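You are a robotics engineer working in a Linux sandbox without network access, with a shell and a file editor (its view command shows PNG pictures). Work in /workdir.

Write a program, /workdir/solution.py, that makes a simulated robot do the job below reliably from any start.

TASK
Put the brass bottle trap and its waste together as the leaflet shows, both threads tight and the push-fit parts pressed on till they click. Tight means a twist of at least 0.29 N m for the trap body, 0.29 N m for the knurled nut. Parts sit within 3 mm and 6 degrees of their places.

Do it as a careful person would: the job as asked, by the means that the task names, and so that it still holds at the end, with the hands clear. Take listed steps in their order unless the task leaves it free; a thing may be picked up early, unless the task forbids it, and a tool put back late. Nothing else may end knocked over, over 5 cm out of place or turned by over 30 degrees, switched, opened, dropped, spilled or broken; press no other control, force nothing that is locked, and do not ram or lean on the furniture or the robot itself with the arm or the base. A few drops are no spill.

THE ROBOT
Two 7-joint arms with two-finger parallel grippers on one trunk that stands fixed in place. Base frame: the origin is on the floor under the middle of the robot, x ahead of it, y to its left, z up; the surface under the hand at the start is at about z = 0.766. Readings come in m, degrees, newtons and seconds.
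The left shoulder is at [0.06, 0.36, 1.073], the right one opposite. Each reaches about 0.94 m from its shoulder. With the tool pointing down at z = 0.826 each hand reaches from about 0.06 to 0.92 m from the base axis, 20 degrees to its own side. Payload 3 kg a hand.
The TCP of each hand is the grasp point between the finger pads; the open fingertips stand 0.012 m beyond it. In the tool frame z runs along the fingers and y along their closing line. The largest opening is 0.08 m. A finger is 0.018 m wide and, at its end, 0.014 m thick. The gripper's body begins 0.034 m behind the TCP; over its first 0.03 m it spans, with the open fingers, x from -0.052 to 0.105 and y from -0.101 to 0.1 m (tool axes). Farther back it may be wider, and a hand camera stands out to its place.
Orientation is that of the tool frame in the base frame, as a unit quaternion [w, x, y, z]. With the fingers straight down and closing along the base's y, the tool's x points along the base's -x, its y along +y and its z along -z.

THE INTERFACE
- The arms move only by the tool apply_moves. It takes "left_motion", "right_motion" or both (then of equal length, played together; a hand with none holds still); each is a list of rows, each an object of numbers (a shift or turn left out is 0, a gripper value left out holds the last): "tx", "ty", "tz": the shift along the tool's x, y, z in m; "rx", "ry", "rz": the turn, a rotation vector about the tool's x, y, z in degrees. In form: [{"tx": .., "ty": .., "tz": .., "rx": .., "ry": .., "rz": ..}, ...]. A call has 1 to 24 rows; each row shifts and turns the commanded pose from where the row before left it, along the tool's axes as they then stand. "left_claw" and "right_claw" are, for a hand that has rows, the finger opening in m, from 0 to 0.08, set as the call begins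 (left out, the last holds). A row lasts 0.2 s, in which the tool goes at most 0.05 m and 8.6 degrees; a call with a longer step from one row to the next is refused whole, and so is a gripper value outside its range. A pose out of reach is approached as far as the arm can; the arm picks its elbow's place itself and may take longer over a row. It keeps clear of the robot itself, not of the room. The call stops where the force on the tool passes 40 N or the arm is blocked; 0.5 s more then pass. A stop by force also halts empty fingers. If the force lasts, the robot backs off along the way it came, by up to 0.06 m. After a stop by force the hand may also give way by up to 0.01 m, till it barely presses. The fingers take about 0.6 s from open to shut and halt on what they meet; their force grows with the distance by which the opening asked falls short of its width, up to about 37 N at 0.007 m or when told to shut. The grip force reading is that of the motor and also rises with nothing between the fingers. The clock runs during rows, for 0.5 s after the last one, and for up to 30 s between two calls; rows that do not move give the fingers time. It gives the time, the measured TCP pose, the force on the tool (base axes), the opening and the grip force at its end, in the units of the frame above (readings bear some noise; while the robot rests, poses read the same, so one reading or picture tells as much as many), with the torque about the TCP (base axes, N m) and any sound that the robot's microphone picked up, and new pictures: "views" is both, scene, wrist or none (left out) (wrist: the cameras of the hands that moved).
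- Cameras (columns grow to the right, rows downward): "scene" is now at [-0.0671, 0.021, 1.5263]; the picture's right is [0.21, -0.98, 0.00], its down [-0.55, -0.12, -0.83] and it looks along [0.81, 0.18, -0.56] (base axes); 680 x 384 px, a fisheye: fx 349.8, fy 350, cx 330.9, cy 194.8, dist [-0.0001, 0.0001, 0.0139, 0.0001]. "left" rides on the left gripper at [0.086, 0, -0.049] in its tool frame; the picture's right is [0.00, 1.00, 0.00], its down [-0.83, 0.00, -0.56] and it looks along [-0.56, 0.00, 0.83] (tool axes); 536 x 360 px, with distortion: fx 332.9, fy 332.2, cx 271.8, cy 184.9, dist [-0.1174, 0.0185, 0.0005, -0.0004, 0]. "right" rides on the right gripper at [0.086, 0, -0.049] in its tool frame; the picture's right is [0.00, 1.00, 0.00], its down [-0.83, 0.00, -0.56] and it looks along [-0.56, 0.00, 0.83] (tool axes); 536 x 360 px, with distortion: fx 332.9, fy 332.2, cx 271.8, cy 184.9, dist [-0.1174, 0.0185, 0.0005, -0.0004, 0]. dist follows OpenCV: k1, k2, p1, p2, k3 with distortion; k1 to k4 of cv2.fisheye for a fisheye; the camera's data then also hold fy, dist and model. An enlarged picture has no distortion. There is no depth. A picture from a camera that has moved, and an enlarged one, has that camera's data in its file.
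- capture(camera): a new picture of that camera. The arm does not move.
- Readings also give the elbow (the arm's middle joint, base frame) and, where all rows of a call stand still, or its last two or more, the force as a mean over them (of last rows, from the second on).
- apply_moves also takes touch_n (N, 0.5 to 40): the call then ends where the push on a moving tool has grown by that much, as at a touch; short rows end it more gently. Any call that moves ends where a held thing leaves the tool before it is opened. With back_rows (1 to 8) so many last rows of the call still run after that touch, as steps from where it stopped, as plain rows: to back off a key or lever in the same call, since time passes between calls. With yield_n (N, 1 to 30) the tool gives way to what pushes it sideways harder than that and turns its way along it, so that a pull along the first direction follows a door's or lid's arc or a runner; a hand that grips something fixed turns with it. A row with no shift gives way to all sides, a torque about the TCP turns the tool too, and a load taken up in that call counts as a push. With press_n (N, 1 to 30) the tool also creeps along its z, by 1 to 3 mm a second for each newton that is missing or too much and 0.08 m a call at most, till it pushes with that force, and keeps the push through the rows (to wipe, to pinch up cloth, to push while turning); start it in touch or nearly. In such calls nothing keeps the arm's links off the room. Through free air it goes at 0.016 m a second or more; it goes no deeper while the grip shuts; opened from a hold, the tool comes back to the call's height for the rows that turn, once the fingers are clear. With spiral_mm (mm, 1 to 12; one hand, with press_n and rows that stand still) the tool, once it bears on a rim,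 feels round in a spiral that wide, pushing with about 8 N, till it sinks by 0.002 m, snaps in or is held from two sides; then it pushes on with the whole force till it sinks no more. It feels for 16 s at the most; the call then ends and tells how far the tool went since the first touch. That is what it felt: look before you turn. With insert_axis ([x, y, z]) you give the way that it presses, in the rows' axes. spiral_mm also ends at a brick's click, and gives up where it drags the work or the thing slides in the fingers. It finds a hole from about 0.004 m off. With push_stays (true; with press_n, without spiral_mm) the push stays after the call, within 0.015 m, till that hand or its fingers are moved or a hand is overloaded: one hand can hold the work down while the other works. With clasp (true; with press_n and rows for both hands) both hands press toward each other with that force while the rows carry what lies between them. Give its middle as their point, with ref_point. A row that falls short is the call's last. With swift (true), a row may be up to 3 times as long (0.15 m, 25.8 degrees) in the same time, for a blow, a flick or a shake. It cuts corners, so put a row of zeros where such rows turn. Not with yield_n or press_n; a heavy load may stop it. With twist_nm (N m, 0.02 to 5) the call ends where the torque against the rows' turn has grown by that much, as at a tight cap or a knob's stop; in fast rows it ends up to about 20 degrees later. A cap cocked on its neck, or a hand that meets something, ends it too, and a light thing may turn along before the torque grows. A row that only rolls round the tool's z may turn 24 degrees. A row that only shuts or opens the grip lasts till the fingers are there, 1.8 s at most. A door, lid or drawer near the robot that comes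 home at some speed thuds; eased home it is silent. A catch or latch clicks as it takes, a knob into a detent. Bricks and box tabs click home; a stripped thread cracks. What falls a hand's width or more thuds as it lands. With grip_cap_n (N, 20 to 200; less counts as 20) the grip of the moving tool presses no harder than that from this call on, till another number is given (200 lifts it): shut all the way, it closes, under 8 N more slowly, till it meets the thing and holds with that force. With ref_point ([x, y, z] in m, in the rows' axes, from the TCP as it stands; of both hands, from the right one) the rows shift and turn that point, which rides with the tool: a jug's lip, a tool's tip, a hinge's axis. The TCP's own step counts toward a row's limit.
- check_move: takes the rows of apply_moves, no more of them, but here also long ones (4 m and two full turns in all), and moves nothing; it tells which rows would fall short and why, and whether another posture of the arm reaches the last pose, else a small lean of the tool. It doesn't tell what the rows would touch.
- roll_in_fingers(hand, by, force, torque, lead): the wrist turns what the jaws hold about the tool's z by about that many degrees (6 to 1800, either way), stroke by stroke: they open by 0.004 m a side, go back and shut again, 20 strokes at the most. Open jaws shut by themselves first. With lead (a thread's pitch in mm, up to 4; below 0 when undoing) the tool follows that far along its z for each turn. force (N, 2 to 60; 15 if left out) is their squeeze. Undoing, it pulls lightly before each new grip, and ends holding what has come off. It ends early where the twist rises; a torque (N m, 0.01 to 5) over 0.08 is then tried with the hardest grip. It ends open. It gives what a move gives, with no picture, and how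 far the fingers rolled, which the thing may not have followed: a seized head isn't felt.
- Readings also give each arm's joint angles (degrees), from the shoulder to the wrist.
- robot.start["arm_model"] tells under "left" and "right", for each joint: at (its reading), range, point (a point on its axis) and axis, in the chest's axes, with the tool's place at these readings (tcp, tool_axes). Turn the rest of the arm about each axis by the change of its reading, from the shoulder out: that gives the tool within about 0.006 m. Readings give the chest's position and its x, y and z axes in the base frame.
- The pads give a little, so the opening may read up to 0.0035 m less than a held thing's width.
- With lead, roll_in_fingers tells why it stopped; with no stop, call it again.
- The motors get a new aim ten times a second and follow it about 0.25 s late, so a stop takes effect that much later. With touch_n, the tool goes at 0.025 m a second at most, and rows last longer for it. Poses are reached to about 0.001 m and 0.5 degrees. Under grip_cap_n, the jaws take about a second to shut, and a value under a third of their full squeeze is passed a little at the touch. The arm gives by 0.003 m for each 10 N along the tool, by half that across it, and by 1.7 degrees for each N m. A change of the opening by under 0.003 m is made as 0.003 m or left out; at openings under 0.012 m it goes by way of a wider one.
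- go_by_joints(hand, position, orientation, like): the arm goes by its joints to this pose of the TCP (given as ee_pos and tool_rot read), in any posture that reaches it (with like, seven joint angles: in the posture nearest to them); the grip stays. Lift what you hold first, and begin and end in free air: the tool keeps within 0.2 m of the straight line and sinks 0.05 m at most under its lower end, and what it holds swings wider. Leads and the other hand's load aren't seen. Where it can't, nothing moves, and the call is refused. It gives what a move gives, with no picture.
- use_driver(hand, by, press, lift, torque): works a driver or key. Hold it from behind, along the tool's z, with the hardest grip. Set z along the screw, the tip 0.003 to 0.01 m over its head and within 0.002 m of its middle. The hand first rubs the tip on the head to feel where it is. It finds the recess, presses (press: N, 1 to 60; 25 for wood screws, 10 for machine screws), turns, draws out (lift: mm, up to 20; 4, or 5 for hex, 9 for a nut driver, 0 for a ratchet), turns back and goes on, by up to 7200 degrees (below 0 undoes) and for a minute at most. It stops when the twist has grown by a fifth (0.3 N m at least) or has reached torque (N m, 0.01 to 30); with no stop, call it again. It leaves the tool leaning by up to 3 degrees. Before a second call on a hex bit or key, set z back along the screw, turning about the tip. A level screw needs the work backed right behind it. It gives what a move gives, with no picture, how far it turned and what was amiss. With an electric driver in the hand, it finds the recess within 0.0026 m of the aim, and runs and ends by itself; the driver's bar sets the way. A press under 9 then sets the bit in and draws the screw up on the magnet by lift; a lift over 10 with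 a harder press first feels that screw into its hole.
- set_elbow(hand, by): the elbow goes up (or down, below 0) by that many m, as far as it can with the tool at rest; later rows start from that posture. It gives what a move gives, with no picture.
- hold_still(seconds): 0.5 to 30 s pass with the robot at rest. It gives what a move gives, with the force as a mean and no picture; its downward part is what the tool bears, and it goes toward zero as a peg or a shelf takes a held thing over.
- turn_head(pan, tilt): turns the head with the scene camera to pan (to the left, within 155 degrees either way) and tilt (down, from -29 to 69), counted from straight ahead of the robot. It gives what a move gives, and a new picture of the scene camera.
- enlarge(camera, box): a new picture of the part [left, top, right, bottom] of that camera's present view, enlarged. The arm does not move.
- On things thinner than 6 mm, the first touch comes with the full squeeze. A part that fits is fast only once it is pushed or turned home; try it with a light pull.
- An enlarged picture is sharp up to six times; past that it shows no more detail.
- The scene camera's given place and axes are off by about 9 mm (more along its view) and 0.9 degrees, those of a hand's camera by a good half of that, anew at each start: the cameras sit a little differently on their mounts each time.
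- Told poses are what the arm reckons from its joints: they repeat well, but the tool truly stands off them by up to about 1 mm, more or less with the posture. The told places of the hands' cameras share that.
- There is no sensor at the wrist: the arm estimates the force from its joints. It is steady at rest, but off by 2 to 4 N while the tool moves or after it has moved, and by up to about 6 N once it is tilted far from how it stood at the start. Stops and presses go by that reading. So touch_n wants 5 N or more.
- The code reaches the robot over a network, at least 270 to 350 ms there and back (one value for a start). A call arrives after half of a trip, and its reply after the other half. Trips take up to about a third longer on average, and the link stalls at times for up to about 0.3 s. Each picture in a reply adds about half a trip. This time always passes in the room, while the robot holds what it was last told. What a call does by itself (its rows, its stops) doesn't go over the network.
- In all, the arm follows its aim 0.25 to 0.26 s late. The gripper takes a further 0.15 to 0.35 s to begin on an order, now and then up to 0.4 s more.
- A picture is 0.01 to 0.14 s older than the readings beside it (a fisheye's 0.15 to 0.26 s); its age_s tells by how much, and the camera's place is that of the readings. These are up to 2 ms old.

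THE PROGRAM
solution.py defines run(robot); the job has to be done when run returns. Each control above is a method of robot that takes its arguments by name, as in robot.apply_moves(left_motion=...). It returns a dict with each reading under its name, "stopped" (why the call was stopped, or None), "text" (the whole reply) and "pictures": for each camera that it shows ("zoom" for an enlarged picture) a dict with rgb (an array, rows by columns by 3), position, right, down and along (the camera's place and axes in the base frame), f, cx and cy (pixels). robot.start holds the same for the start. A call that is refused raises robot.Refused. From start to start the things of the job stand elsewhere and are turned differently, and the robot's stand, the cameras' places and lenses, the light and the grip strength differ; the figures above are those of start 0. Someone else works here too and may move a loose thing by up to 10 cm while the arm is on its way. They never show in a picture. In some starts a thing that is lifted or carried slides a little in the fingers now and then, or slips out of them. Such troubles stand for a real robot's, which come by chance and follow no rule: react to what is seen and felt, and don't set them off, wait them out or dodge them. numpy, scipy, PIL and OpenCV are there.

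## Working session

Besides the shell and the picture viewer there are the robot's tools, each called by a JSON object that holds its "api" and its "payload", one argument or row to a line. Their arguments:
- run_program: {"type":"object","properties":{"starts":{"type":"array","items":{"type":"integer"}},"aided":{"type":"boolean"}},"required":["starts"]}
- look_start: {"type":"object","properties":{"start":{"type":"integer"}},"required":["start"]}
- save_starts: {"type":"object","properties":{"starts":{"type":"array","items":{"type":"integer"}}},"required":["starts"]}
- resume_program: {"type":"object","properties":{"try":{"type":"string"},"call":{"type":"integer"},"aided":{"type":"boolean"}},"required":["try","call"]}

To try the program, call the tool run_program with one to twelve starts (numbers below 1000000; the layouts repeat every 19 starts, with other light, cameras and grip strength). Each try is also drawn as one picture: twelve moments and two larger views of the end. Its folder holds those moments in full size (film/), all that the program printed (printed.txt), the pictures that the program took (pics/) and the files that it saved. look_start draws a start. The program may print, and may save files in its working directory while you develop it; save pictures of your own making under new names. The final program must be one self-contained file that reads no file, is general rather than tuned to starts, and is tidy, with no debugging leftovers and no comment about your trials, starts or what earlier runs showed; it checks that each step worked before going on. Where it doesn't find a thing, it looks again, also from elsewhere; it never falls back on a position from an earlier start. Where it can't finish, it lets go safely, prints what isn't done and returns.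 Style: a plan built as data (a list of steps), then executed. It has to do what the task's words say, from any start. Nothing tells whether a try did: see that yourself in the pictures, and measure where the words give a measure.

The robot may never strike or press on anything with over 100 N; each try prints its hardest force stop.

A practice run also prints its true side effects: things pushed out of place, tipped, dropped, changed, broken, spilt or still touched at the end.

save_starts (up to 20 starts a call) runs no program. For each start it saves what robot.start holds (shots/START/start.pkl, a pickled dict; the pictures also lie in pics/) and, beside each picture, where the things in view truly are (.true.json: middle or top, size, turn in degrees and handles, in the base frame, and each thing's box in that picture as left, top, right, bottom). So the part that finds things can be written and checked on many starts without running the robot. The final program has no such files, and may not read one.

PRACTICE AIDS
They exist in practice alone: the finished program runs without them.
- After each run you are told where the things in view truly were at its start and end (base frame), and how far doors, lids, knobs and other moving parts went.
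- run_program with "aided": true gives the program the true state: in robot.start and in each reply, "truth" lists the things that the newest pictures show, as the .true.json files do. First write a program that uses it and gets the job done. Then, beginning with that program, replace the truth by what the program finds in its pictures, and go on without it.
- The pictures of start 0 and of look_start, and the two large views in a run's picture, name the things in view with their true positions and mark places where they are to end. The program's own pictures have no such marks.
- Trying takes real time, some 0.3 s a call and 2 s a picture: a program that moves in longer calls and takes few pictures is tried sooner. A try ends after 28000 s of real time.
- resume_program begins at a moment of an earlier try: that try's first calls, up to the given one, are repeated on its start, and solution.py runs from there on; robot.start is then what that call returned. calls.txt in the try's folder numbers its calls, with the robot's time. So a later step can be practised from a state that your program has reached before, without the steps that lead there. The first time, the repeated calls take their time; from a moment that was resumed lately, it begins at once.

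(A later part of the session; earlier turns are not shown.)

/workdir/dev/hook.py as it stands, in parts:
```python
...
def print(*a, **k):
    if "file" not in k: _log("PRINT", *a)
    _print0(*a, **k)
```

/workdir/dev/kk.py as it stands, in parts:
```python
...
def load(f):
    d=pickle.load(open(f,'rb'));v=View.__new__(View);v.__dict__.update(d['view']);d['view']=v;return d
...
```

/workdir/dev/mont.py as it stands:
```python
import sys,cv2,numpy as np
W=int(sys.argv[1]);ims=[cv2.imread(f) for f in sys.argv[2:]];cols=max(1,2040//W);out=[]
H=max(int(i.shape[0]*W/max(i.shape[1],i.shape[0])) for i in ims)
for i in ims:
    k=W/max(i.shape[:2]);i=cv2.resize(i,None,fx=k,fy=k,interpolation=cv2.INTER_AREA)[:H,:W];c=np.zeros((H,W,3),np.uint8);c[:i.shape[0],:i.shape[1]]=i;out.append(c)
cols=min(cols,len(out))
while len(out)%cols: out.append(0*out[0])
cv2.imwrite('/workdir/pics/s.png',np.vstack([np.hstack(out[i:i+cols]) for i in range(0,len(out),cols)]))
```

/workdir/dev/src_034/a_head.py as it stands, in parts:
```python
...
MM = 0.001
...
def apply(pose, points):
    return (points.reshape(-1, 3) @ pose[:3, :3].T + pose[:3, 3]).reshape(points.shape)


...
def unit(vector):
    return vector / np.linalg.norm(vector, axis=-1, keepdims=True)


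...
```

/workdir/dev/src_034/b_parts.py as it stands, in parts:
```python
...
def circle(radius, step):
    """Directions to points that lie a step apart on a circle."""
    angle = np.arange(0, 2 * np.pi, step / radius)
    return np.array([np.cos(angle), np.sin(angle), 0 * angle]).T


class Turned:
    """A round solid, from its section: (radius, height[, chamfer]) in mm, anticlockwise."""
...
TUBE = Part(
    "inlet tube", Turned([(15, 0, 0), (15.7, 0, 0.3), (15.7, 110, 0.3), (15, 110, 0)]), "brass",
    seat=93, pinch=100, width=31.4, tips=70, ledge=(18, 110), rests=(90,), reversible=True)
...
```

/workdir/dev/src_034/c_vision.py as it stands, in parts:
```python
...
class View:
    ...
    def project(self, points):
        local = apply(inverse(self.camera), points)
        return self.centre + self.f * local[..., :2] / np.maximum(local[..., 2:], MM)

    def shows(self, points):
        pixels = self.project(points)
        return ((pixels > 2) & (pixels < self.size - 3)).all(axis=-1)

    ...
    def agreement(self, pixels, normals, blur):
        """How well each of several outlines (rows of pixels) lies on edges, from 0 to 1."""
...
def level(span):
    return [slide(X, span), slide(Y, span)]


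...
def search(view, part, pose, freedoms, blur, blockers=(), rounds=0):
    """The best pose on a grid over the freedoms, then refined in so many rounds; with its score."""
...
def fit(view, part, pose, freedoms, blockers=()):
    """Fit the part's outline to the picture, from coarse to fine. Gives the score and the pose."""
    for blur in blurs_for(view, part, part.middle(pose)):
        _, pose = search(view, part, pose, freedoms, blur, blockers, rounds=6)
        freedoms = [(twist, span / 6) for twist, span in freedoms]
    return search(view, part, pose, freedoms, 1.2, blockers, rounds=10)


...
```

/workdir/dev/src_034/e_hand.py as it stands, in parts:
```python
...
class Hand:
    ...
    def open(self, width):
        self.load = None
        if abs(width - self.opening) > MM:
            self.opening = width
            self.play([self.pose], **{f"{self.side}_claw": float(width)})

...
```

```bash
cd /workdir; python3 dev/mont.py 1300 runs/034_start230/v0139_lineup.jpg runs/034_start238/v0140_lineup.jpg; grep -h "LINEUP inlet" runs/03[14]*/log.txt runs/029*/log.txt runs/02[678]*/log.txt | cut -c1-150
```

```text
 220   472 LINEUP inlet tube 0.60 0.36 0.48 in-hand change [-0.63 -4.18 -0.  ] foot [-1.02 -0.49  0.12] [3.84 0.4  0.06] mid [ 681.35  118.39 1001.3 ]
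 158   358 LINEUP inlet tube 0.59 0.56 0.60 in-hand change [-0.4  -3.75 -0.  ] foot [-2.39 -6.69  0.11] [-3.07  2.07 -0.26] mid [ 583.36   22.34 1002.
 131   307 LINEUP inlet tube 0.50 0.52 0.54 in-hand change [-2.45 -4.72  0.01] foot [-3.81 -8.    0.14] [-3.42  1.41 -0.17] mid [ 629.11   71.29 1003.
 141   333 LINEUP inlet tube 0.58 0.58 0.57 in-hand change [ 1.19 -3.45  0.  ] foot [ 2.49 -6.1   0.08] [-2.76 -1.35  0.04] mid [ 685.31   68.56 1002.
 136   320 LINEUP inlet tube 0.56 0.33 0.41 in-hand change [ 1.   -6.51  0.  ] foot [ 0.57 -8.54  0.04] [-2.12  0.45 -0.11] mid [ 586.3    19.95 1002.
 135   306 LINEUP inlet tube 0.66 0.53 0.54 in-hand change [-1.35 -2.06 -0.  ] foot [-0.41 -0.36  0.03] [ 1.76 -0.98  0.18] mid [ 631.24   73.07 1001.
 140   341 LINEUP inlet tube 0.61 0.60 0.67 in-hand change [ 3.45 -4.75 -0.01] foot [ 4.55 -7.94  0.08] [-3.32 -1.15 -0.06] mid [ 688.99   69.16 1001.
 150   374 LINEUP inlet tube 0.75 0.71 0.75 in-hand change [-0.93 -0.14 -0.17] foot [-3.04  2.2  -0.07] [2.44 2.2  0.04] mid [ 685.41   72.6  1001.78]
 154   364 LINEUP inlet tube 0.53 0.50 0.46 in-hand change [ 0.57 -4.09 -0.01] foot [-0.01  0.01  0.14] [ 4.27  0.61 -0.09] mid [ 582.36   72.13 1002.
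 139   322 LINEUP inlet tube 0.72 0.74 0.88 in-hand change [ 1.32 -2.32 -5.34] foot [ 3.03 -3.31 -5.31] [-1.05 -1.78  1.09] mid [593.82 114.28 996.56]
 147   353 LINEUP inlet tube 0.65 0.56 0.56 in-hand change [ 0.09 -1.47  0.  ] foot [ 0.29 -0.32  0.01] [ 1.2  -0.2  -0.07] mid [ 585.39  -27.86 1003.
 145   336 LINEUP inlet tube 0.58 0.57 0.57 in-hand change [-0.19 -2.47 -0.  ] foot [-0.22 -1.47  0.01] [ 1.04  0.03 -0.01] mid [ 583.79   71.41 1001.
 128   307 LINEUP inlet tube 0.67 0.59 0.58 in-hand change [ 0.23 -0.91 -0.  ] foot [-0.13  0.28  0.01] [1.24 0.38 0.06] mid [ 681.72   25.65 1002.6 ]
 133   312 LINEUP inlet tube 0.63 0.43 0.44 in-hand change [ 0.37 -1.53  0.  ] foot [ 0.19 -1.1   0.  ] [0.45 0.19 0.01] mid [ 681.6   126.36 1002.2 ]
 135   318 LINEUP inlet tube 0.65 0.46 0.50 in-hand change [-0.84 -1.95 -0.  ] foot [-0.56 -0.68  0.02] [ 1.33 -0.29 -0.02] mid [ 585.18   24.41 1002.
 142   337 LINEUP inlet tube 0.58 0.43 0.47 in-hand change [-1.15 -1.55 -0.  ] foot [-2.15 -0.51  0.02] [ 1.08  1.04 -0.19] mid [ 629.66   72.15 1002.
 130   310 LINEUP inlet tube 0.60 0.66 0.67 in-hand change [ 0.93 -3.44 -2.23] foot [ 0.38 -1.09 -2.18] [2.45 0.57 0.02] mid [682.46  73.56 999.97] le
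 140   314 LINEUP inlet tube 0.55 0.48 0.66 in-hand change [  0.91  -8.86 -22.88] foot [  1.39 -10.28 -22.86] [-1.48 -0.5   0.12] mid [585.28  67.65 9
 151   342 LINEUP inlet tube 0.60 0.71 0.70 in-hand change [ 2.95 -4.56 -3.52] foot [ 0.72 -1.98 -3.4 ] [ 2.69  2.33 -0.14] mid [584.99  69.51 997.68]
 133   327 LINEUP inlet tube 0.62 0.52 0.67 in-hand change [ 2.93 -2.18 -0.  ] foot [ 3.33 -3.17  0.01] [-1.03 -0.42 -0.06] mid [ 686.41   24.56 1000.
 121   295 LINEUP inlet tube 0.73 0.70 0.73 in-hand change [ 0.65 -1.04 -0.  ] foot [1.06 0.25 0.02] [ 1.35 -0.43  0.32] mid [ 683.2   125.99 1002.6 ]
 127   306 LINEUP inlet tube 0.62 0.56 0.53 in-hand change [ 0.86 -2.99  0.01] foot [-0.94 -0.05  0.12] [ 3.05  1.89 -0.09] mid [ 583.51   19.29 1002.
 122   298 LINEUP inlet tube 0.70 0.63 0.49 in-hand change [ 0.26 -1.85  0.  ] foot [-0.63  0.14  0.05] [2.08 0.93 0.15] mid [ 632.08   73.33 1002.5 ]
 137   339 LINEUP inlet tube 0.75 0.57 0.73 in-hand change [-0.69 -1.24 -0.  ] foot [-0.92 -0.47  0.  ] [0.81 0.23 0.12] mid [ 681.35   71.08 1001.6 ]
 126   301 LINEUP inlet tube 0.58 0.41 0.64 in-hand change [ 3.49 -3.29  0.  ] foot [ 4.05 -4.72  0.03] [-1.48 -0.58  0.04] mid [ 590.54   71.84 1002.
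 149   346 LINEUP inlet tube 0.71 0.34 0.45 in-hand change [-0.5  -1.17 -0.  ] foot [-0.46 -0.17  0.01] [ 1.04 -0.04  0.2 ] mid [ 680.72   23.75 1001.
 126   291 LINEUP inlet tube 0.70 0.67 0.67 in-hand change [ 0.29  0.16 -0.  ] foot [-0.69  1.36  0.02] [ 1.25  1.02 -0.08] mid [ 581.8    27.27 1000.
 141   327 LINEUP inlet tube 0.72 0.55 0.57 in-hand change [ 0.9  -2.79  0.  ] foot [-0.36 -0.43  0.07] [2.47 1.31 0.08] mid [ 633.86   71.69 1002.  ]
 134   311 LINEUP inlet tube 0.75 0.50 0.74 in-hand change [ 0.26 -2.59  0.  ] foot [-0.96 -0.76  0.05] [1.91 1.27 0.12] mid [ 681.52   71.33 1001.6 ]
 130   306 LINEUP inlet tube 0.68 0.65 0.65 in-hand change [-0.14 -0.6   0.  ] foot [-1.08  0.64  0.03] [ 1.3   0.98 -0.02] mid [ 583.9   121.54 1002.
 136   322 LINEUP inlet tube 0.63 0.54 0.54 in-hand change [ 0.83 -2.07  0.  ] foot [ 0.56 -0.3   0.03] [1.85 0.28 0.05] mid [ 586.67   71.62 1001.4 ]
 123   302 LINEUP inlet tube 0.79 0.00 0.00 in-hand change [-0.26  0.86 -0.  ] foot [-0.46 -2.47  0.1 ] [-3.48  0.27  2.13] mid [ 580.78  124.18 1001.
 127   306 LINEUP inlet tube 0.54 0.40 0.51 in-hand change [ 2.98 -3.51 -0.  ] foot [ 3.54 -7.01  0.1 ] [-3.65 -0.6  -0.24] mid [ 589.37  -29.93 1001.
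```

View /workdir/pics/s.png

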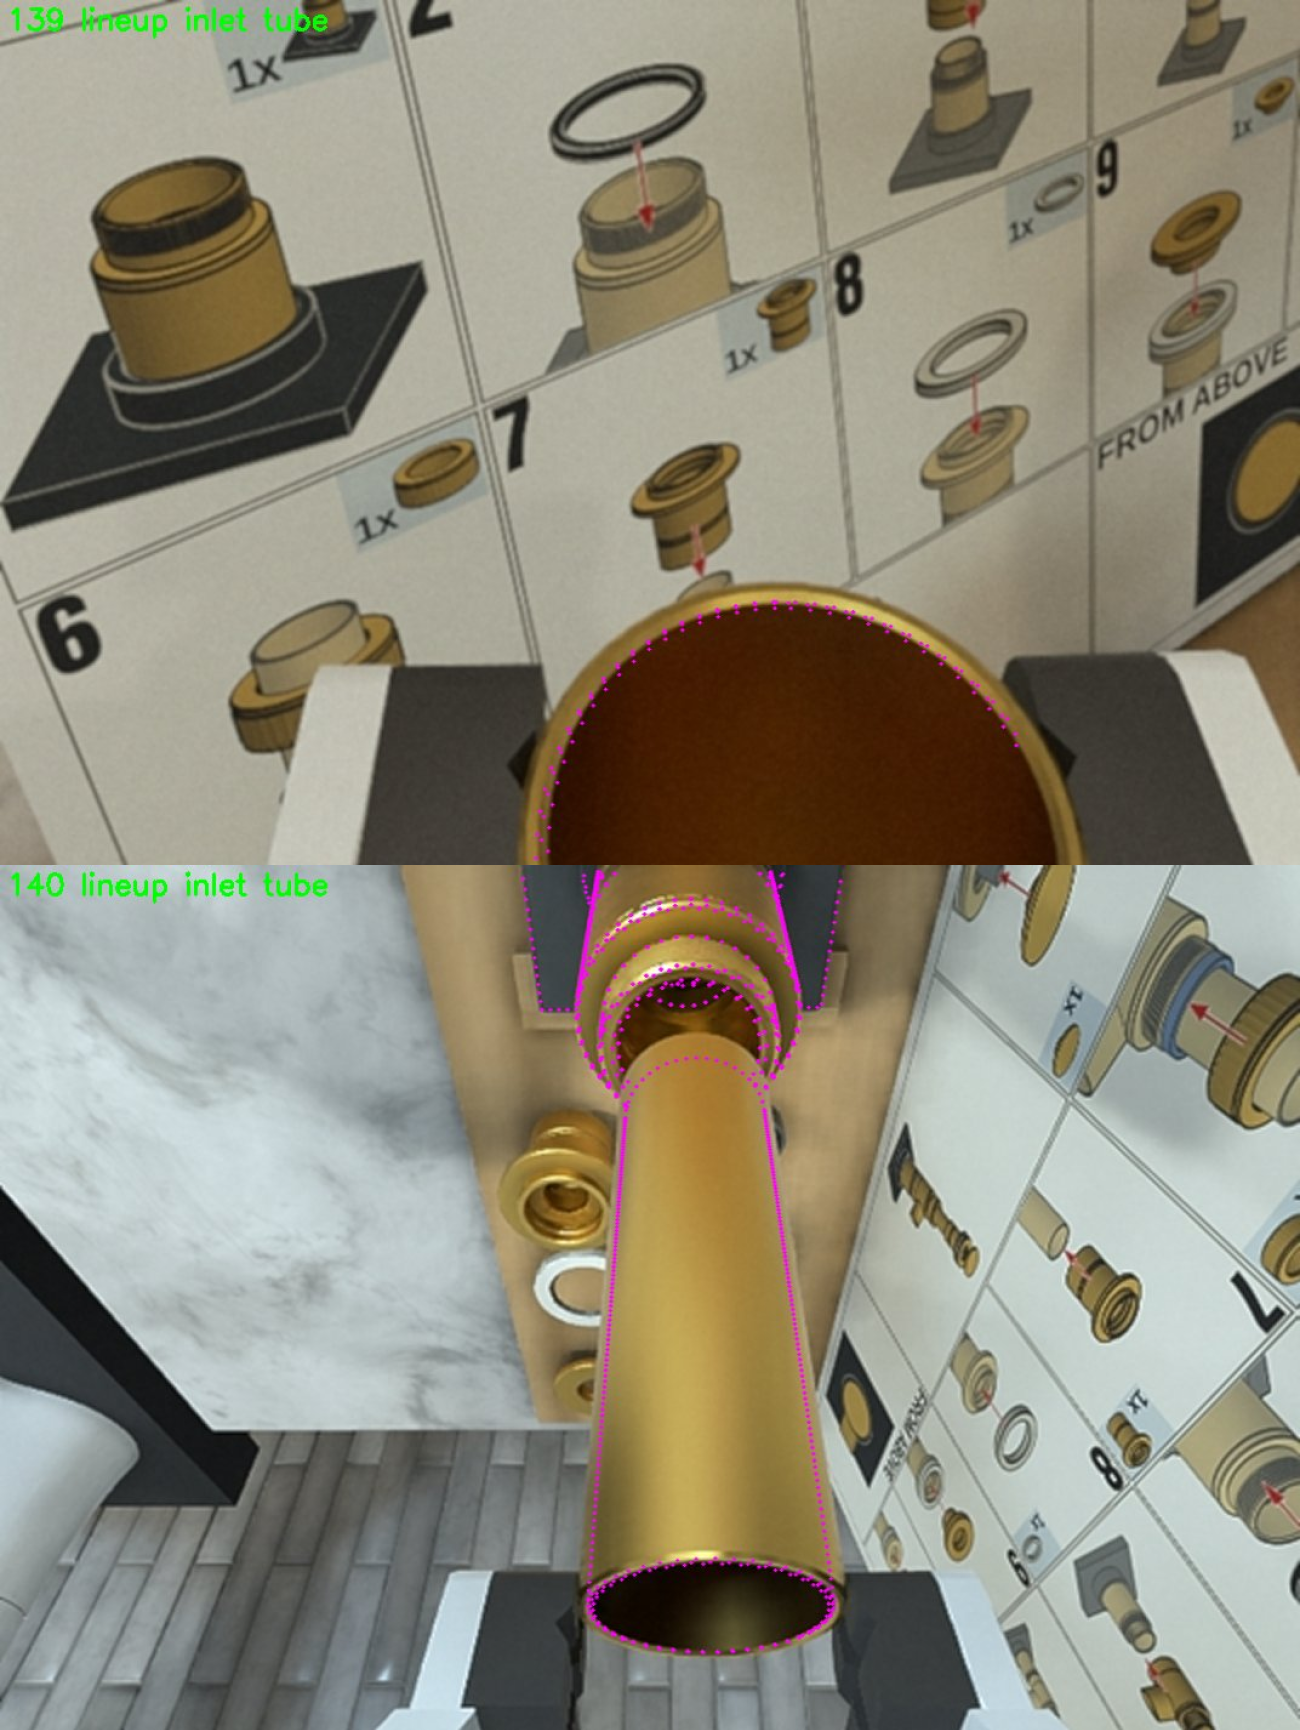

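```bash
cd /workdir/dev; cat > t_tube.py <<'EOF'
from kk import *
import re
cv2.setNumThreads(1)
fs=[]
for run in sorted(glob.glob('/workdir/runs/034*'))[:10]+sorted(glob.glob('/workdir/runs/031*'))[:3]:
    log=open(run+'/log.txt').read(); n=re.findall(r'(\d+) +\d+ EXAMINE inlet',log)[1]; fs.append(run+'/k%04d_examine.pkl'%int(n))
rs=np.arange(13.4,16.6,.2); print(' '*13,' '.join('%4.1f'%r for r in rs))
for f in fs:
    d=load(f);v=d['view'];T=d['result']
    # profile of edge strength against the radius on the near end, pose from the flanks
    flank=replace(TUBE,shape=Turned([(0,0),(15.7,0,0),(15.7,110,0),(0,110)]))
    s,T=fit(v,flank,T,level(.001)); h=.11 if np.linalg.norm(apply(T,Z*.11)-v.eye)<np.linalg.norm(T[:3,3]-v.eye) else 0
    w=circle(1,.05); row=[]
    for r in rs:
        p=apply(T,w*r*MM+Z*h); t=(w[:,[1,0,2]]*[-1,1,0])@T[:3,:3].T; k=v.shows(p); ways=v.project(p+1e-4*t)-v.project(p)
        row.append(v.agreement(v.project(p[k])[None].astype(np.float32),unit(ways[k][:,::-1]*[-1,1]),1.2)[0])
    print(f[-26:-18],'%.2f'%s,' '.join('%4.2f'%x for x in row))
EOF
python3 t_tube.py; cd ..; python3 - <<'EOF'
import re,glob,collections
M=dict(zip(['black seal','trap body','inlet tube','blue washer','knurled nut','waste body','white seal','flange','hair catcher','dome'],[83,83,137,203,187,203,237,237,243,261]))
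H=collections.defaultdict(list)
for f in sorted(glob.glob('/workdir/runs/0[23][0-9]*/log.txt')):
    if f<'/workdir/runs/026':continue
    L=open(f).read().split('\n')
    for i,l in enumerate(L):
        m=re.search(r'LINEUP (\w+( [a-z]+)?)',l)
        if not m: continue
        zs=[];sp=''
        for k in L[i+1:i+12]:
            if 'apply' not in k or '_claw' in k or "'touch_n': 28" in k: break
            z=re.search(r'\[ *[-\d.]+ +[-\d.]+ +([\d.]+) *\] y',k); zs.append(float(z[1])); sp+='s'*('spiral' in k)
        if len(zs)>1: H[m[1]].append((round(M[m[1]]+3-(zs[0]-zs[-1])),sp))
for k,v in H.items(): print(k,M[k],' '.join('%d%s'%x for x in sorted(v)))
EOF
```

```text
              13.4 13.6 13.8 14.0 14.2 14.4 14.6 14.8 15.0 15.2 15.4 15.6 15.8 16.0 16.2 16.4 16.6
start229 0.64 0.47 0.46 0.45 0.44 0.43 0.41 0.41 0.44 0.47 0.49 0.50 0.49 0.46 0.42 0.40 0.37 0.36
start230 0.74 0.54 0.69 0.81 0.88 0.90 0.88 0.81 0.71 0.66 0.64 0.68 0.72 0.75 0.73 0.68 0.59 0.48
start231 0.66 0.49 0.48 0.48 0.48 0.49 0.50 0.53 0.56 0.59 0.61 0.61 0.61 0.60 0.57 0.55 0.53 0.50
start232 0.65 0.42 0.42 0.43 0.46 0.51 0.55 0.58 0.58 0.57 0.54 0.51 0.48 0.45 0.42 0.39 0.36 0.31
start233 0.68 0.47 0.47 0.49 0.53 0.58 0.64 0.68 0.70 0.69 0.68 0.65 0.62 0.57 0.52 0.46 0.39 0.32
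start234 0.59 0.44 0.44 0.43 0.43 0.43 0.45 0.46 0.47 0.48 0.49 0.49 0.48 0.47 0.45 0.42 0.39 0.36
start235 0.62 0.51 0.51 0.51 0.51 0.51 0.53 0.56 0.61 0.64 0.65 0.65 0.63 0.59 0.55 0.52 0.49 0.47
start236 0.71 0.53 0.59 0.64 0.69 0.71 0.72 0.71 0.70 0.68 0.66 0.65 0.62 0.57 0.51 0.45 0.41 0.36
start237 0.68 0.85 0.87 0.88 0.89 0.88 0.87 0.84 0.80 0.76 0.72 0.66 0.60 0.53 0.50 0.47 0.44 0.40
start238 0.71 0.50 0.55 0.63 0.69 0.73 0.73 0.74 0.73 0.72 0.70 0.67 0.63 0.56 0.48 0.40 0.32 0.26
start221 0.65 0.51 0.51 0.51 0.51 0.51 0.50 0.50 0.51 0.52 0.53 0.53 0.52 0.50 0.48 0.45 0.43 0.40
start222 0.70 0.71 0.75 0.78 0.81 0.82 0.82 0.81 0.79 0.77 0.74 0.70 0.67 0.62 0.56 0.49 0.43 0.37
start223 0.70 0.79 0.82 0.85 0.86 0.86 0.85 0.83 0.80 0.77 0.74 0.70 0.65 0.58 0.51 0.45 0.40 0.35
black seal 83 79 79 79 80 80 80 80 80 80 80 80 80 80 80 80 80 80 80 80 80 80 80 80 80 80 80 80 81 81 81 81 82
trap body 83 76 76 76 77 77 77 77 77 77 77 77 77 77 77 77 77 77 77 77 77 77 77 77 77 78 78 78 78 78 78 78 78
inlet tube 137 91s 92s 92s 92s 92s 93 93 93 93 93 93 93 93 93 93s 93s 93s 94 94 94 94 94s 103 105 106 112 112 114 115 124s 132 134 140s
blue washer 203 162 162 162 162 162 162 163 163 163 163 163 163 163 163 163 163 163 163 163 163 163 163 163 163 163 163 164 164 198 199
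knurled nut 187 160 160 160 160 160 160 160 160s 161 161 161 161 161 161 161 161 161 161 161 161 161 161 161 161 161 161 162 162 162 162
waste body 203 184 184 184 184 185 185 185 185 186 186 186 186 187 187 187 187 188 188 188 188 188 188 188 188 188 188 188 189 189 189
white seal 237 233 233 234 234 234 234 234 234 234 234 234 234 234 234 234 234 234 234 234 234 235 235 235 235 235 235 235 235 235 236
flange 237 222 223 224 224 224 224 225 226 226 226 226 226 228 230 230 230 230 231 231 231 231 231 232 232 232 232 232 232 232 232 233
hair catcher 243 223 223s 224 224 224 225 225 225 225 225 225 225 225 225 225 225 225 225 225 225 225 225 226 226 226 226 226 226 226 226 231 246s
dome 261 249 249 250 250 250 250 251 251 251 251 251 251 251 252 252 252 252 252 252 252 252 252 252 252 252 252 252 252 253 253
```

```bash
cd /workdir; grep "EXAMINE" runs/034_start229/log.txt | tail -n 26 | head -12| cut -c1-130; grep "EXAMINE" runs/034_start238/log.txt | tail -n 6 | cut -c1-130;  grep "EXAMINE\|SURVEY inlet" runs/034_start230/log.txt | sed -n 8,24p | cut -c1-130; ls runs/034_start229/v04[0-9]*examine* | tr '\n' ' ' | sed 's/runs.034_start229.//g'; ls runs/034_start238/v01[67]*examine*; ls runs/034_start230/v01[67]*examine*
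```

```text
 398   934 EXAMINE dome 0.74 0.74 mid [ 620.42 -204.3   783.6 ] lean 0.0 head 0.0 foot 775.1 
 400   936 EXAMINE dome 0.66 0.69 mid [ 620.25 -204.13  783.6 ] lean 0.0 head 0.0 foot 775.1 
 411   962 EXAMINE dome 0.16 0.28 0.40 0.51 0.32 0.40 0.62 0.51 0.71 0.37 0.46 mid [ 620.44 -173.32  785.14] lean 171.4 head -179.
 413   969 EXAMINE dome 0.59 0.59 mid [ 620.54 -173.03  785.14] lean 171.4 head -179.8 foot 793.5 
 415   971 EXAMINE dome 0.59 0.60 mid [ 620.48 -173.14  785.14] lean 171.4 head -179.8 foot 793.5 
 430  1008 EXAMINE dome 0.42 0.69 mid [391.64  -3.28 774.6 ] lean 178.8 head 40.0 foot 783.1 
 432  1013 EXAMINE dome 0.67 0.74 mid [392.08  -2.54 774.6 ] lean 179.1 head 40.0 foot 783.1 
 434  1016 EXAMINE dome 0.65 0.68 mid [392.35  -3.77 774.6 ] lean 179.1 head 40.0 foot 783.1 
 443  1035 EXAMINE dome 0.69 0.70 mid [394.59  -3.52 774.6 ] lean 179.1 head 40.0 foot 783.1 
 445  1038 EXAMINE dome 0.63 0.64 mid [395.23  -4.19 774.6 ] lean 179.1 head 40.0 foot 783.1 
 456  1062 EXAMINE dome 0.61 0.63 mid [392.31  -2.63 774.6 ] lean 179.1 head 10.0 foot 783.1 
 458  1064 EXAMINE dome 0.61 0.62 mid [391.86  -2.9  774.6 ] lean 179.1 head 10.0 foot 783.1 
 235   573 EXAMINE inlet tube 0.72 0.64 mid [582.38 -83.82 790.4 ] lean 90.0 head -91.4 foot 790.4 
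 237   575 EXAMINE inlet tube 0.75 0.72 mid [581.76 -83.95 790.4 ] lean 90.0 head -91.2 foot 790.4 
 245   600 EXAMINE inlet tube 0.76 0.65 mid [581.67 -84.01 790.4 ] lean 90.0 head -91.6 foot 790.4 
 247   602 EXAMINE inlet tube 0.74 0.74 mid [582.36 -83.14 790.4 ] lean 90.0 head -91.9 foot 790.4 
 253   623 EXAMINE inlet tube 0.73 0.62 mid [582.42 -84.09 790.4 ] lean 90.0 head -91.4 foot 790.4 
 255   625 EXAMINE inlet tube 0.75 0.73 mid [581.55 -84.24 790.4 ] lean 90.0 head -90.8 foot 790.4 
 160   363 SURVEY inlet tube mid [668.77  85.35 829.9 ] lean 0.0 head 0.0 foot 774.9
 163   399 EXAMINE inlet tube 0.50 0.70 0.49 0.37 0.46 0.46 0.48 0.55 0.48 0.48 0.46 0.45 mid [682.93  90.28 829.9 ] lean 0.0 head
 165   409 EXAMINE inlet tube 0.48 0.55 mid [676.14  90.35 832.25] lean 5.3 head 0.0 foot 777.5 
 167   418 EXAMINE inlet tube 0.55 0.72 0.48 0.49 0.38 0.49 0.62 0.49 0.63 0.40 0.62 mid [673.65  90.22 831.86] lean 11.4 head -0.
 169   428 EXAMINE inlet tube 0.61 0.74 mid [679.43  90.27 831.86] lean 11.4 head -2.3 foot 778.0 
 171   440 EXAMINE inlet tube 0.57 0.77 mid [681.27  90.21 831.86] lean 11.4 head -1.1 foot 778.0 
 173   449 EXAMINE inlet tube 0.57 0.77 mid [680.82  90.15 831.86] lean 11.4 head -0.3 foot 778.0 
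 182   461 SURVEY inlet tube mid [653.55  84.17 839.7 ] lean 0.0 head 0.0 foot 784.7
 186   499 EXAMINE inlet tube 0.40 0.72 0.36 0.34 0.39 0.41 0.43 0.56 0.46 0.56 0.39 0.55 None 
 193   507 SURVEY inlet tube None
 196   544 SURVEY inlet tube mid [671.2 104.5 790.6] lean 90.0 head -151.9 foot 790.6
 198   563 EXAMINE inlet tube 0.00 0.00 0.35 0.35 0.31 0.31 0.26 0.27 0.02 0.02 0.02 0.02 0.63 0.64 mid [636.56  90.02 800.4 ] lea
 200   580 EXAMINE inlet tube 0.28 0.31 0.43 0.36 0.42 0.40 0.51 0.35 0.24 0.53 0.70 0.43 0.66 0.46 0.66 mid [678.57  90.15 812.94
 202   595 EXAMINE inlet tube 0.61 0.64 mid [703.65  88.11 812.94] lean 71.2 head 2.9 foot 795.2 
 204   608 EXAMINE inlet tube 0.57 0.62 mid [690.23  90.12 812.94] lean 71.2 head 3.4 foot 795.2 
 206   621 EXAMINE inlet tube 0.59 0.64 mid [697.96  90.01 812.94] lean 71.2 head 3.4 foot 795.2 
 216   634 SURVEY inlet tube None
v0400_examine.jpg v0411_examine.jpg v0413_examine.jpg v0415_examine.jpg v0430_examine.jpg v0432_examine.jpg v0434_examine.jpg v0443_examine.jpg v0445_examine.jpg v0456_examine.jpg v0458_examine.jpg v0468_examine.jpg v0470_examine.jpg v0480_examine.jpg v0482_examine.jpg v0492_examine.jpg v0494_examine.jpg runs/034_start238/v0163_examine.jpg
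runs/034_start238/v0165_examine.jpg
runs/034_start238/v0171_examine.jpg
runs/034_start238/v0173_examine.jpg
runs/034_start230/v0163_examine.jpg
runs/034_start230/v0165_examine.jpg
runs/034_start230/v0167_examine.jpg
runs/034_start230/v0169_examine.jpg
runs/034_start230/v0171_examine.jpg
runs/034_start230/v0173_examine.jpg
```

```bash
cd /workdir; python3 - <<'EOF'
import cv2,numpy as np
fs=['034_start229/v0413_examine.jpg','034_start229/v0432_examine.jpg','034_start238/v0163_examine.jpg','034_start238/v0165_examine.jpg','034_start230/v0163_examine.jpg','034_start230/v0171_examine.jpg']
ims=[]
for f in fs:
    im=cv2.imread('runs/'+f); s=min(660/im.shape[1],480/im.shape[0]); im=cv2.resize(im,None,fx=s,fy=s,interpolation=cv2.INTER_AREA); c=np.zeros((480,660,3),np.uint8); c[:im.shape[0],:im.shape[1]]=im; ims.append(c)
cv2.imwrite('pics/s.png',np.vstack([np.hstack(ims[i:i+2]) for i in (0,2,4)]))
EOF
awk '$1>=160 && $1<=190' runs/034_start238/log.txt | cut -c1-210; awk '$1>=398 && $1<=406' runs/034_start229/log.txt | cut -c1-230
```

```text
 160   383     go_by l 0  [ 550.6  216.9 1089.7] y1.3 l4.4 F [-2.2, -0.8, 2.3] M [0.27, -0.18, 0.17] w40.7 q [ 19  -7  -1 124  -5  63  21]  
 161   385     go_by l 0  [ 571.7 -133.4  893.2] y0.0 l0.2 F [-0.9, -1.0, -0.8] M [0.17, -0.21, 0.37] w40.7 q [41 40  4 87 -4 53 46]  
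 162   387     apply l 1 {'_claw': 0.0147} [ 572.3 -134.4  893.4] y0.0 l0.2 F [-0.2, -0.3, 0.9] M [0.13, -0.14, 0.39] w14.8 q [41 40  4 87 -4 53 46]  
 163   387 EXAMINE inlet tube 0.68 0.63 mid [582.54 -83.81 790.4 ] lean 90.0 head -91.7 foot 790.4 
 164   389     apply l 2  [ 580.7 -135.9  839.6] y-1.4 l0.1 F [-0.1, -1.1, 0.9] M [0.06, 0.08, 0.06] w14.8 q [40 46  4 84 -4 50 44]  
 165   389 EXAMINE inlet tube 0.75 0.69 mid [581.75 -84.07 790.4 ] lean 90.0 head -91.7 foot 790.4 
 166   391     apply l 1  [ 579.7 -135.9  838.9] y-1.4 l0.1 F [-0.5, -0.8, 0.9] M [0.05, 0.07, 0.07] w14.8 q [40 46  4 84 -4 50 44]  
 167   395     apply l 14 {'touch_n': 7} [ 580.  -136.2  818.8] y-1.4 l0.2 F [-0.9, 0.1, 1.9] M [0.04, -0.01, 0.16] w14.8 q [40 48  4 84 -4 48 45] stopped in row 14 (left hand): the force on the tool changed by
 168   396     apply l 4 {'touch_n': 7} [ 580.4 -136.3  818.8] y-1.4 l0.2 F [-1.3, 0.5, 2.9] M [-0.03, -0.1, 0.21] w14.8 q [40 48  4 84 -4 48 44] stopped in row 4 (left hand): the force on the tool changed by a
 169   397     apply l 1  [ 580.3 -135.8  837.5] y-1.4 l0.2 F [-0.4, -2.3, 0.8] M [0.28, -0.02, 0.26] w14.8 q [40 46  4 84 -4 50 44]  
 169   397 PRINT Trying to put the inlet tube on the trap body: the fingers met something on their way down
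 170   407     go_by l 0  [ 580.6 -136.4  892.8] y0.0 l0.2 F [-0.7, -0.2, -1.0] M [0.02, -0.06, -0.05] w14.8 q [40 41  4 84 -4 54 46]  
 171   407 EXAMINE inlet tube 0.72 0.66 mid [582.35 -83.65 790.4 ] lean 90.0 head -91.5 foot 790.4 
 172   409     apply l 2  [ 581.  -135.9  839.3] y0.0 l0.1 F [-1.5, -0.3, 1.8] M [0.05, -0.17, 0.0] w14.8 q [40 46  4 84 -4 50 46]  
 173   409 EXAMINE inlet tube 0.74 0.68 mid [581.74 -83.95 790.4 ] lean 90.0 head -91.3 foot 790.4 
 174   410     apply l 1  [ 580.9 -135.7  839. ] y0.5 l0.2 F [-1.0, -0.5, 1.9] M [0.05, -0.14, -0.02] w14.8 q [41 46  4 84 -4 50 46]  
 175   414     apply l 14 {'touch_n': 7} [ 581.2 -135.9  818.6] y0.5 l0.2 F [-2.2, -0.4, 2.0] M [0.14, -0.21, 0.19] w14.8 q [41 48  4 84 -4 48 46] stopped in row 14 (left hand): the force on the tool changed by
 176   416     apply l 3 {'touch_n': 7} [ 581.2 -136.   818.6] y0.5 l0.2 F [-2.4, -1.1, 2.3] M [0.22, -0.21, 0.22] w14.8 q [41 48  4 84 -4 48 46] stopped in row 3 (left hand): the force on the tool changed by a
 177   417     apply l 1 {'grip_cap_n': 20, '_claw': 0.0} [ 580.4 -136.4  818.8] y0.5 l0.2 F [-1.1, -2.6, 1.8] M [0.36, -0.09, 0.15] w0.0 q [41 48  4 84 -4 48 46]  
 178   419     apply l 1 {'_claw': 0.0147} [ 580.5 -136.4  818.8] y0.5 l0.2 F [-1.2, -2.6, 1.7] M [0.36, -0.11, 0.15] w15.1 q [41 48  4 84 -4 48 46]  
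 179   420     apply l 1  [ 579.8 -135.7  838.1] y0.5 l0.2 F [-1.0, -1.8, -1.5] M [0.29, -0.06, -0.05] w15.1 q [41 46  4 84 -4 50 46]  
 179   420 PRINT Trying to put the inlet tube on the trap body: the fingers shut to 0.0 mm
 180   429     go_by l 0  [ 580.8 -135.6  892.3] y-0.1 l0.2 F [-1.4, -1.0, 0.4] M [0.14, -0.03, 0.27] w15.1 q [40 41  4 84 -4 54 46]  
 181   429 EXAMINE inlet tube 0.72 0.67 mid [582.26 -83.7  790.4 ] lean 90.0 head -91.4 foot 790.4 
 182   431     apply l 2  [ 581.3 -136.2  838.7] y-0.1 l0.2 F [0.1, -1.6, 2.5] M [0.28, 0.12, 0.24] w15.1 q [40 46  4 84 -4 50 46]  
 183   431 EXAMINE inlet tube 0.74 0.72 mid [581.63 -83.8  790.4 ] lean 90.0 head -91.2 foot 790.4 
 184   433     apply l 1  [ 581.2 -136.1  838.6] y-0.1 l0.2 F [0.2, -1.2, 1.3] M [0.22, 0.12, 0.27] w15.1 q [40 46  4 84 -4 50 46]  
 185   437     apply l 14 {'touch_n': 7} [ 580.7 -136.2  818.7] y-0.1 l0.2 F [-0.8, -2.1, 1.9] M [0.32, -0.07, 0.19] w15.1 q [41 48  4 84 -4 48 46] stopped in row 14 (left hand): the force on the tool changed b
 186   438     apply l 3 {'touch_n': 7} [ 580.9 -136.1  818.7] y-0.1 l0.2 F [-0.4, -1.7, 2.4] M [0.27, -0.08, 0.14] w15.1 q [41 48  4 84 -4 48 46] stopped in row 3 (left hand): the force on the tool changed by 
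 187   440     apply l 1 {'grip_cap_n': 20, '_claw': 0.0} [ 580.9 -136.1  818.7] y-0.1 l0.2 F [-0.1, -1.3, 1.7] M [0.24, -0.05, 0.18] w0.0 q [41 48  4 84 -4 48 46]  
 188   441     apply l 1 {'_claw': 0.0147} [ 580.9 -136.1  818.7] y-0.1 l0.2 F [-0.2, -1.4, 1.7] M [0.26, -0.07, 0.17] w15.1 q [41 48  4 84 -4 48 46]  
 189   442     apply l 1  [ 580.9 -135.8  838.4] y-0.1 l0.2 F [-1.3, -0.6, -0.3] M [-0.02, -0.29, 0.14] w15.1 q [40 46  4 84 -4 50 46]  
 189   442 PRINT Trying to put the inlet tube on the trap body: the fingers shut to 0.0 mm
 190   453     go_by l 0  [ 580.9 -135.6  892.9] y0.0 l0.2 F [-1.7, -2.0, -0.4] M [0.32, -0.18, 0.3] w15.1 q [40 41  4 84 -4 54 46]  
 398   934 EXAMINE dome 0.74 0.74 mid [ 620.42 -204.3   783.6 ] lean 0.0 head 0.0 foot 775.1 
 399   936     apply r 2  [ 619.9 -204.3  818.6] y10.0 l0.1 F [1.0, 0.2, 0.2] M [0.02, 0.17, 0.11] w67.2 q [ 16  29   0 120   0  31   5]  
 400   936 EXAMINE dome 0.66 0.69 mid [ 620.25 -204.13  783.6 ] lean 0.0 head 0.0 foot 775.1 
 401   938     apply r 1  [ 620.1 -204.2  818.1] y10.0 l0.1 F [1.4, 0.6, 0.3] M [-0.03, 0.24, 0.08] w67.2 q [ 16  29  -1 120   0  31   5]  
 402   940     apply r 8 {'touch_n': 7} [ 620.4 -203.9  790.4] y10.0 l0.1 F [0.5, 1.0, 0.3] M [-0.04, 0.14, 0.16] w67.2 q [ 16  32   0 119   0  28   5]  
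 403   942     apply r 1 {'grip_cap_n': 200, '_claw': 0.0} [ 620.2 -204.   790.4] y10.0 l0.1 F [0.7, 0.6, 0.5] M [-0.03, 0.16, 0.17] w52.4 q [ 16  32   0 119   0  28   5]  
 404   944     apply r 3  [ 620.1 -204.2  819.7] y10.0 l0.1 F [0.6, 0.8, -2.4] M [-0.08, 0.05, -0.06] w52.4 q [ 16  28   0 120   0  32   5]  
 405   948     apply r 7  [ 620.1 -203.8 1080.3] y10.0 l0.0 F [1.9, 1.2, -0.7] M [-0.02, 0.35, -0.03] w42.4 q [ 16   5   0 110   0  64   6] stopped in row 7 (right hand): the held thing left the tool; the comma ['heard: thud']
 405   948 line_up TROUBLE it slipped out of the fingers
 405   948 PRINT Trying to put the dome on the hair catcher till it clicks: it slipped out of the fingers
 406   950     apply r 1 {'_claw': 0.0524} [ 620.2 -204.1 1080.2] y10.1 l0.1 F [0.9, -0.4, -0.1] M [0.16, 0.17, 0.02] w52.1 q [ 16   6   0 110   0  64   5]  
```

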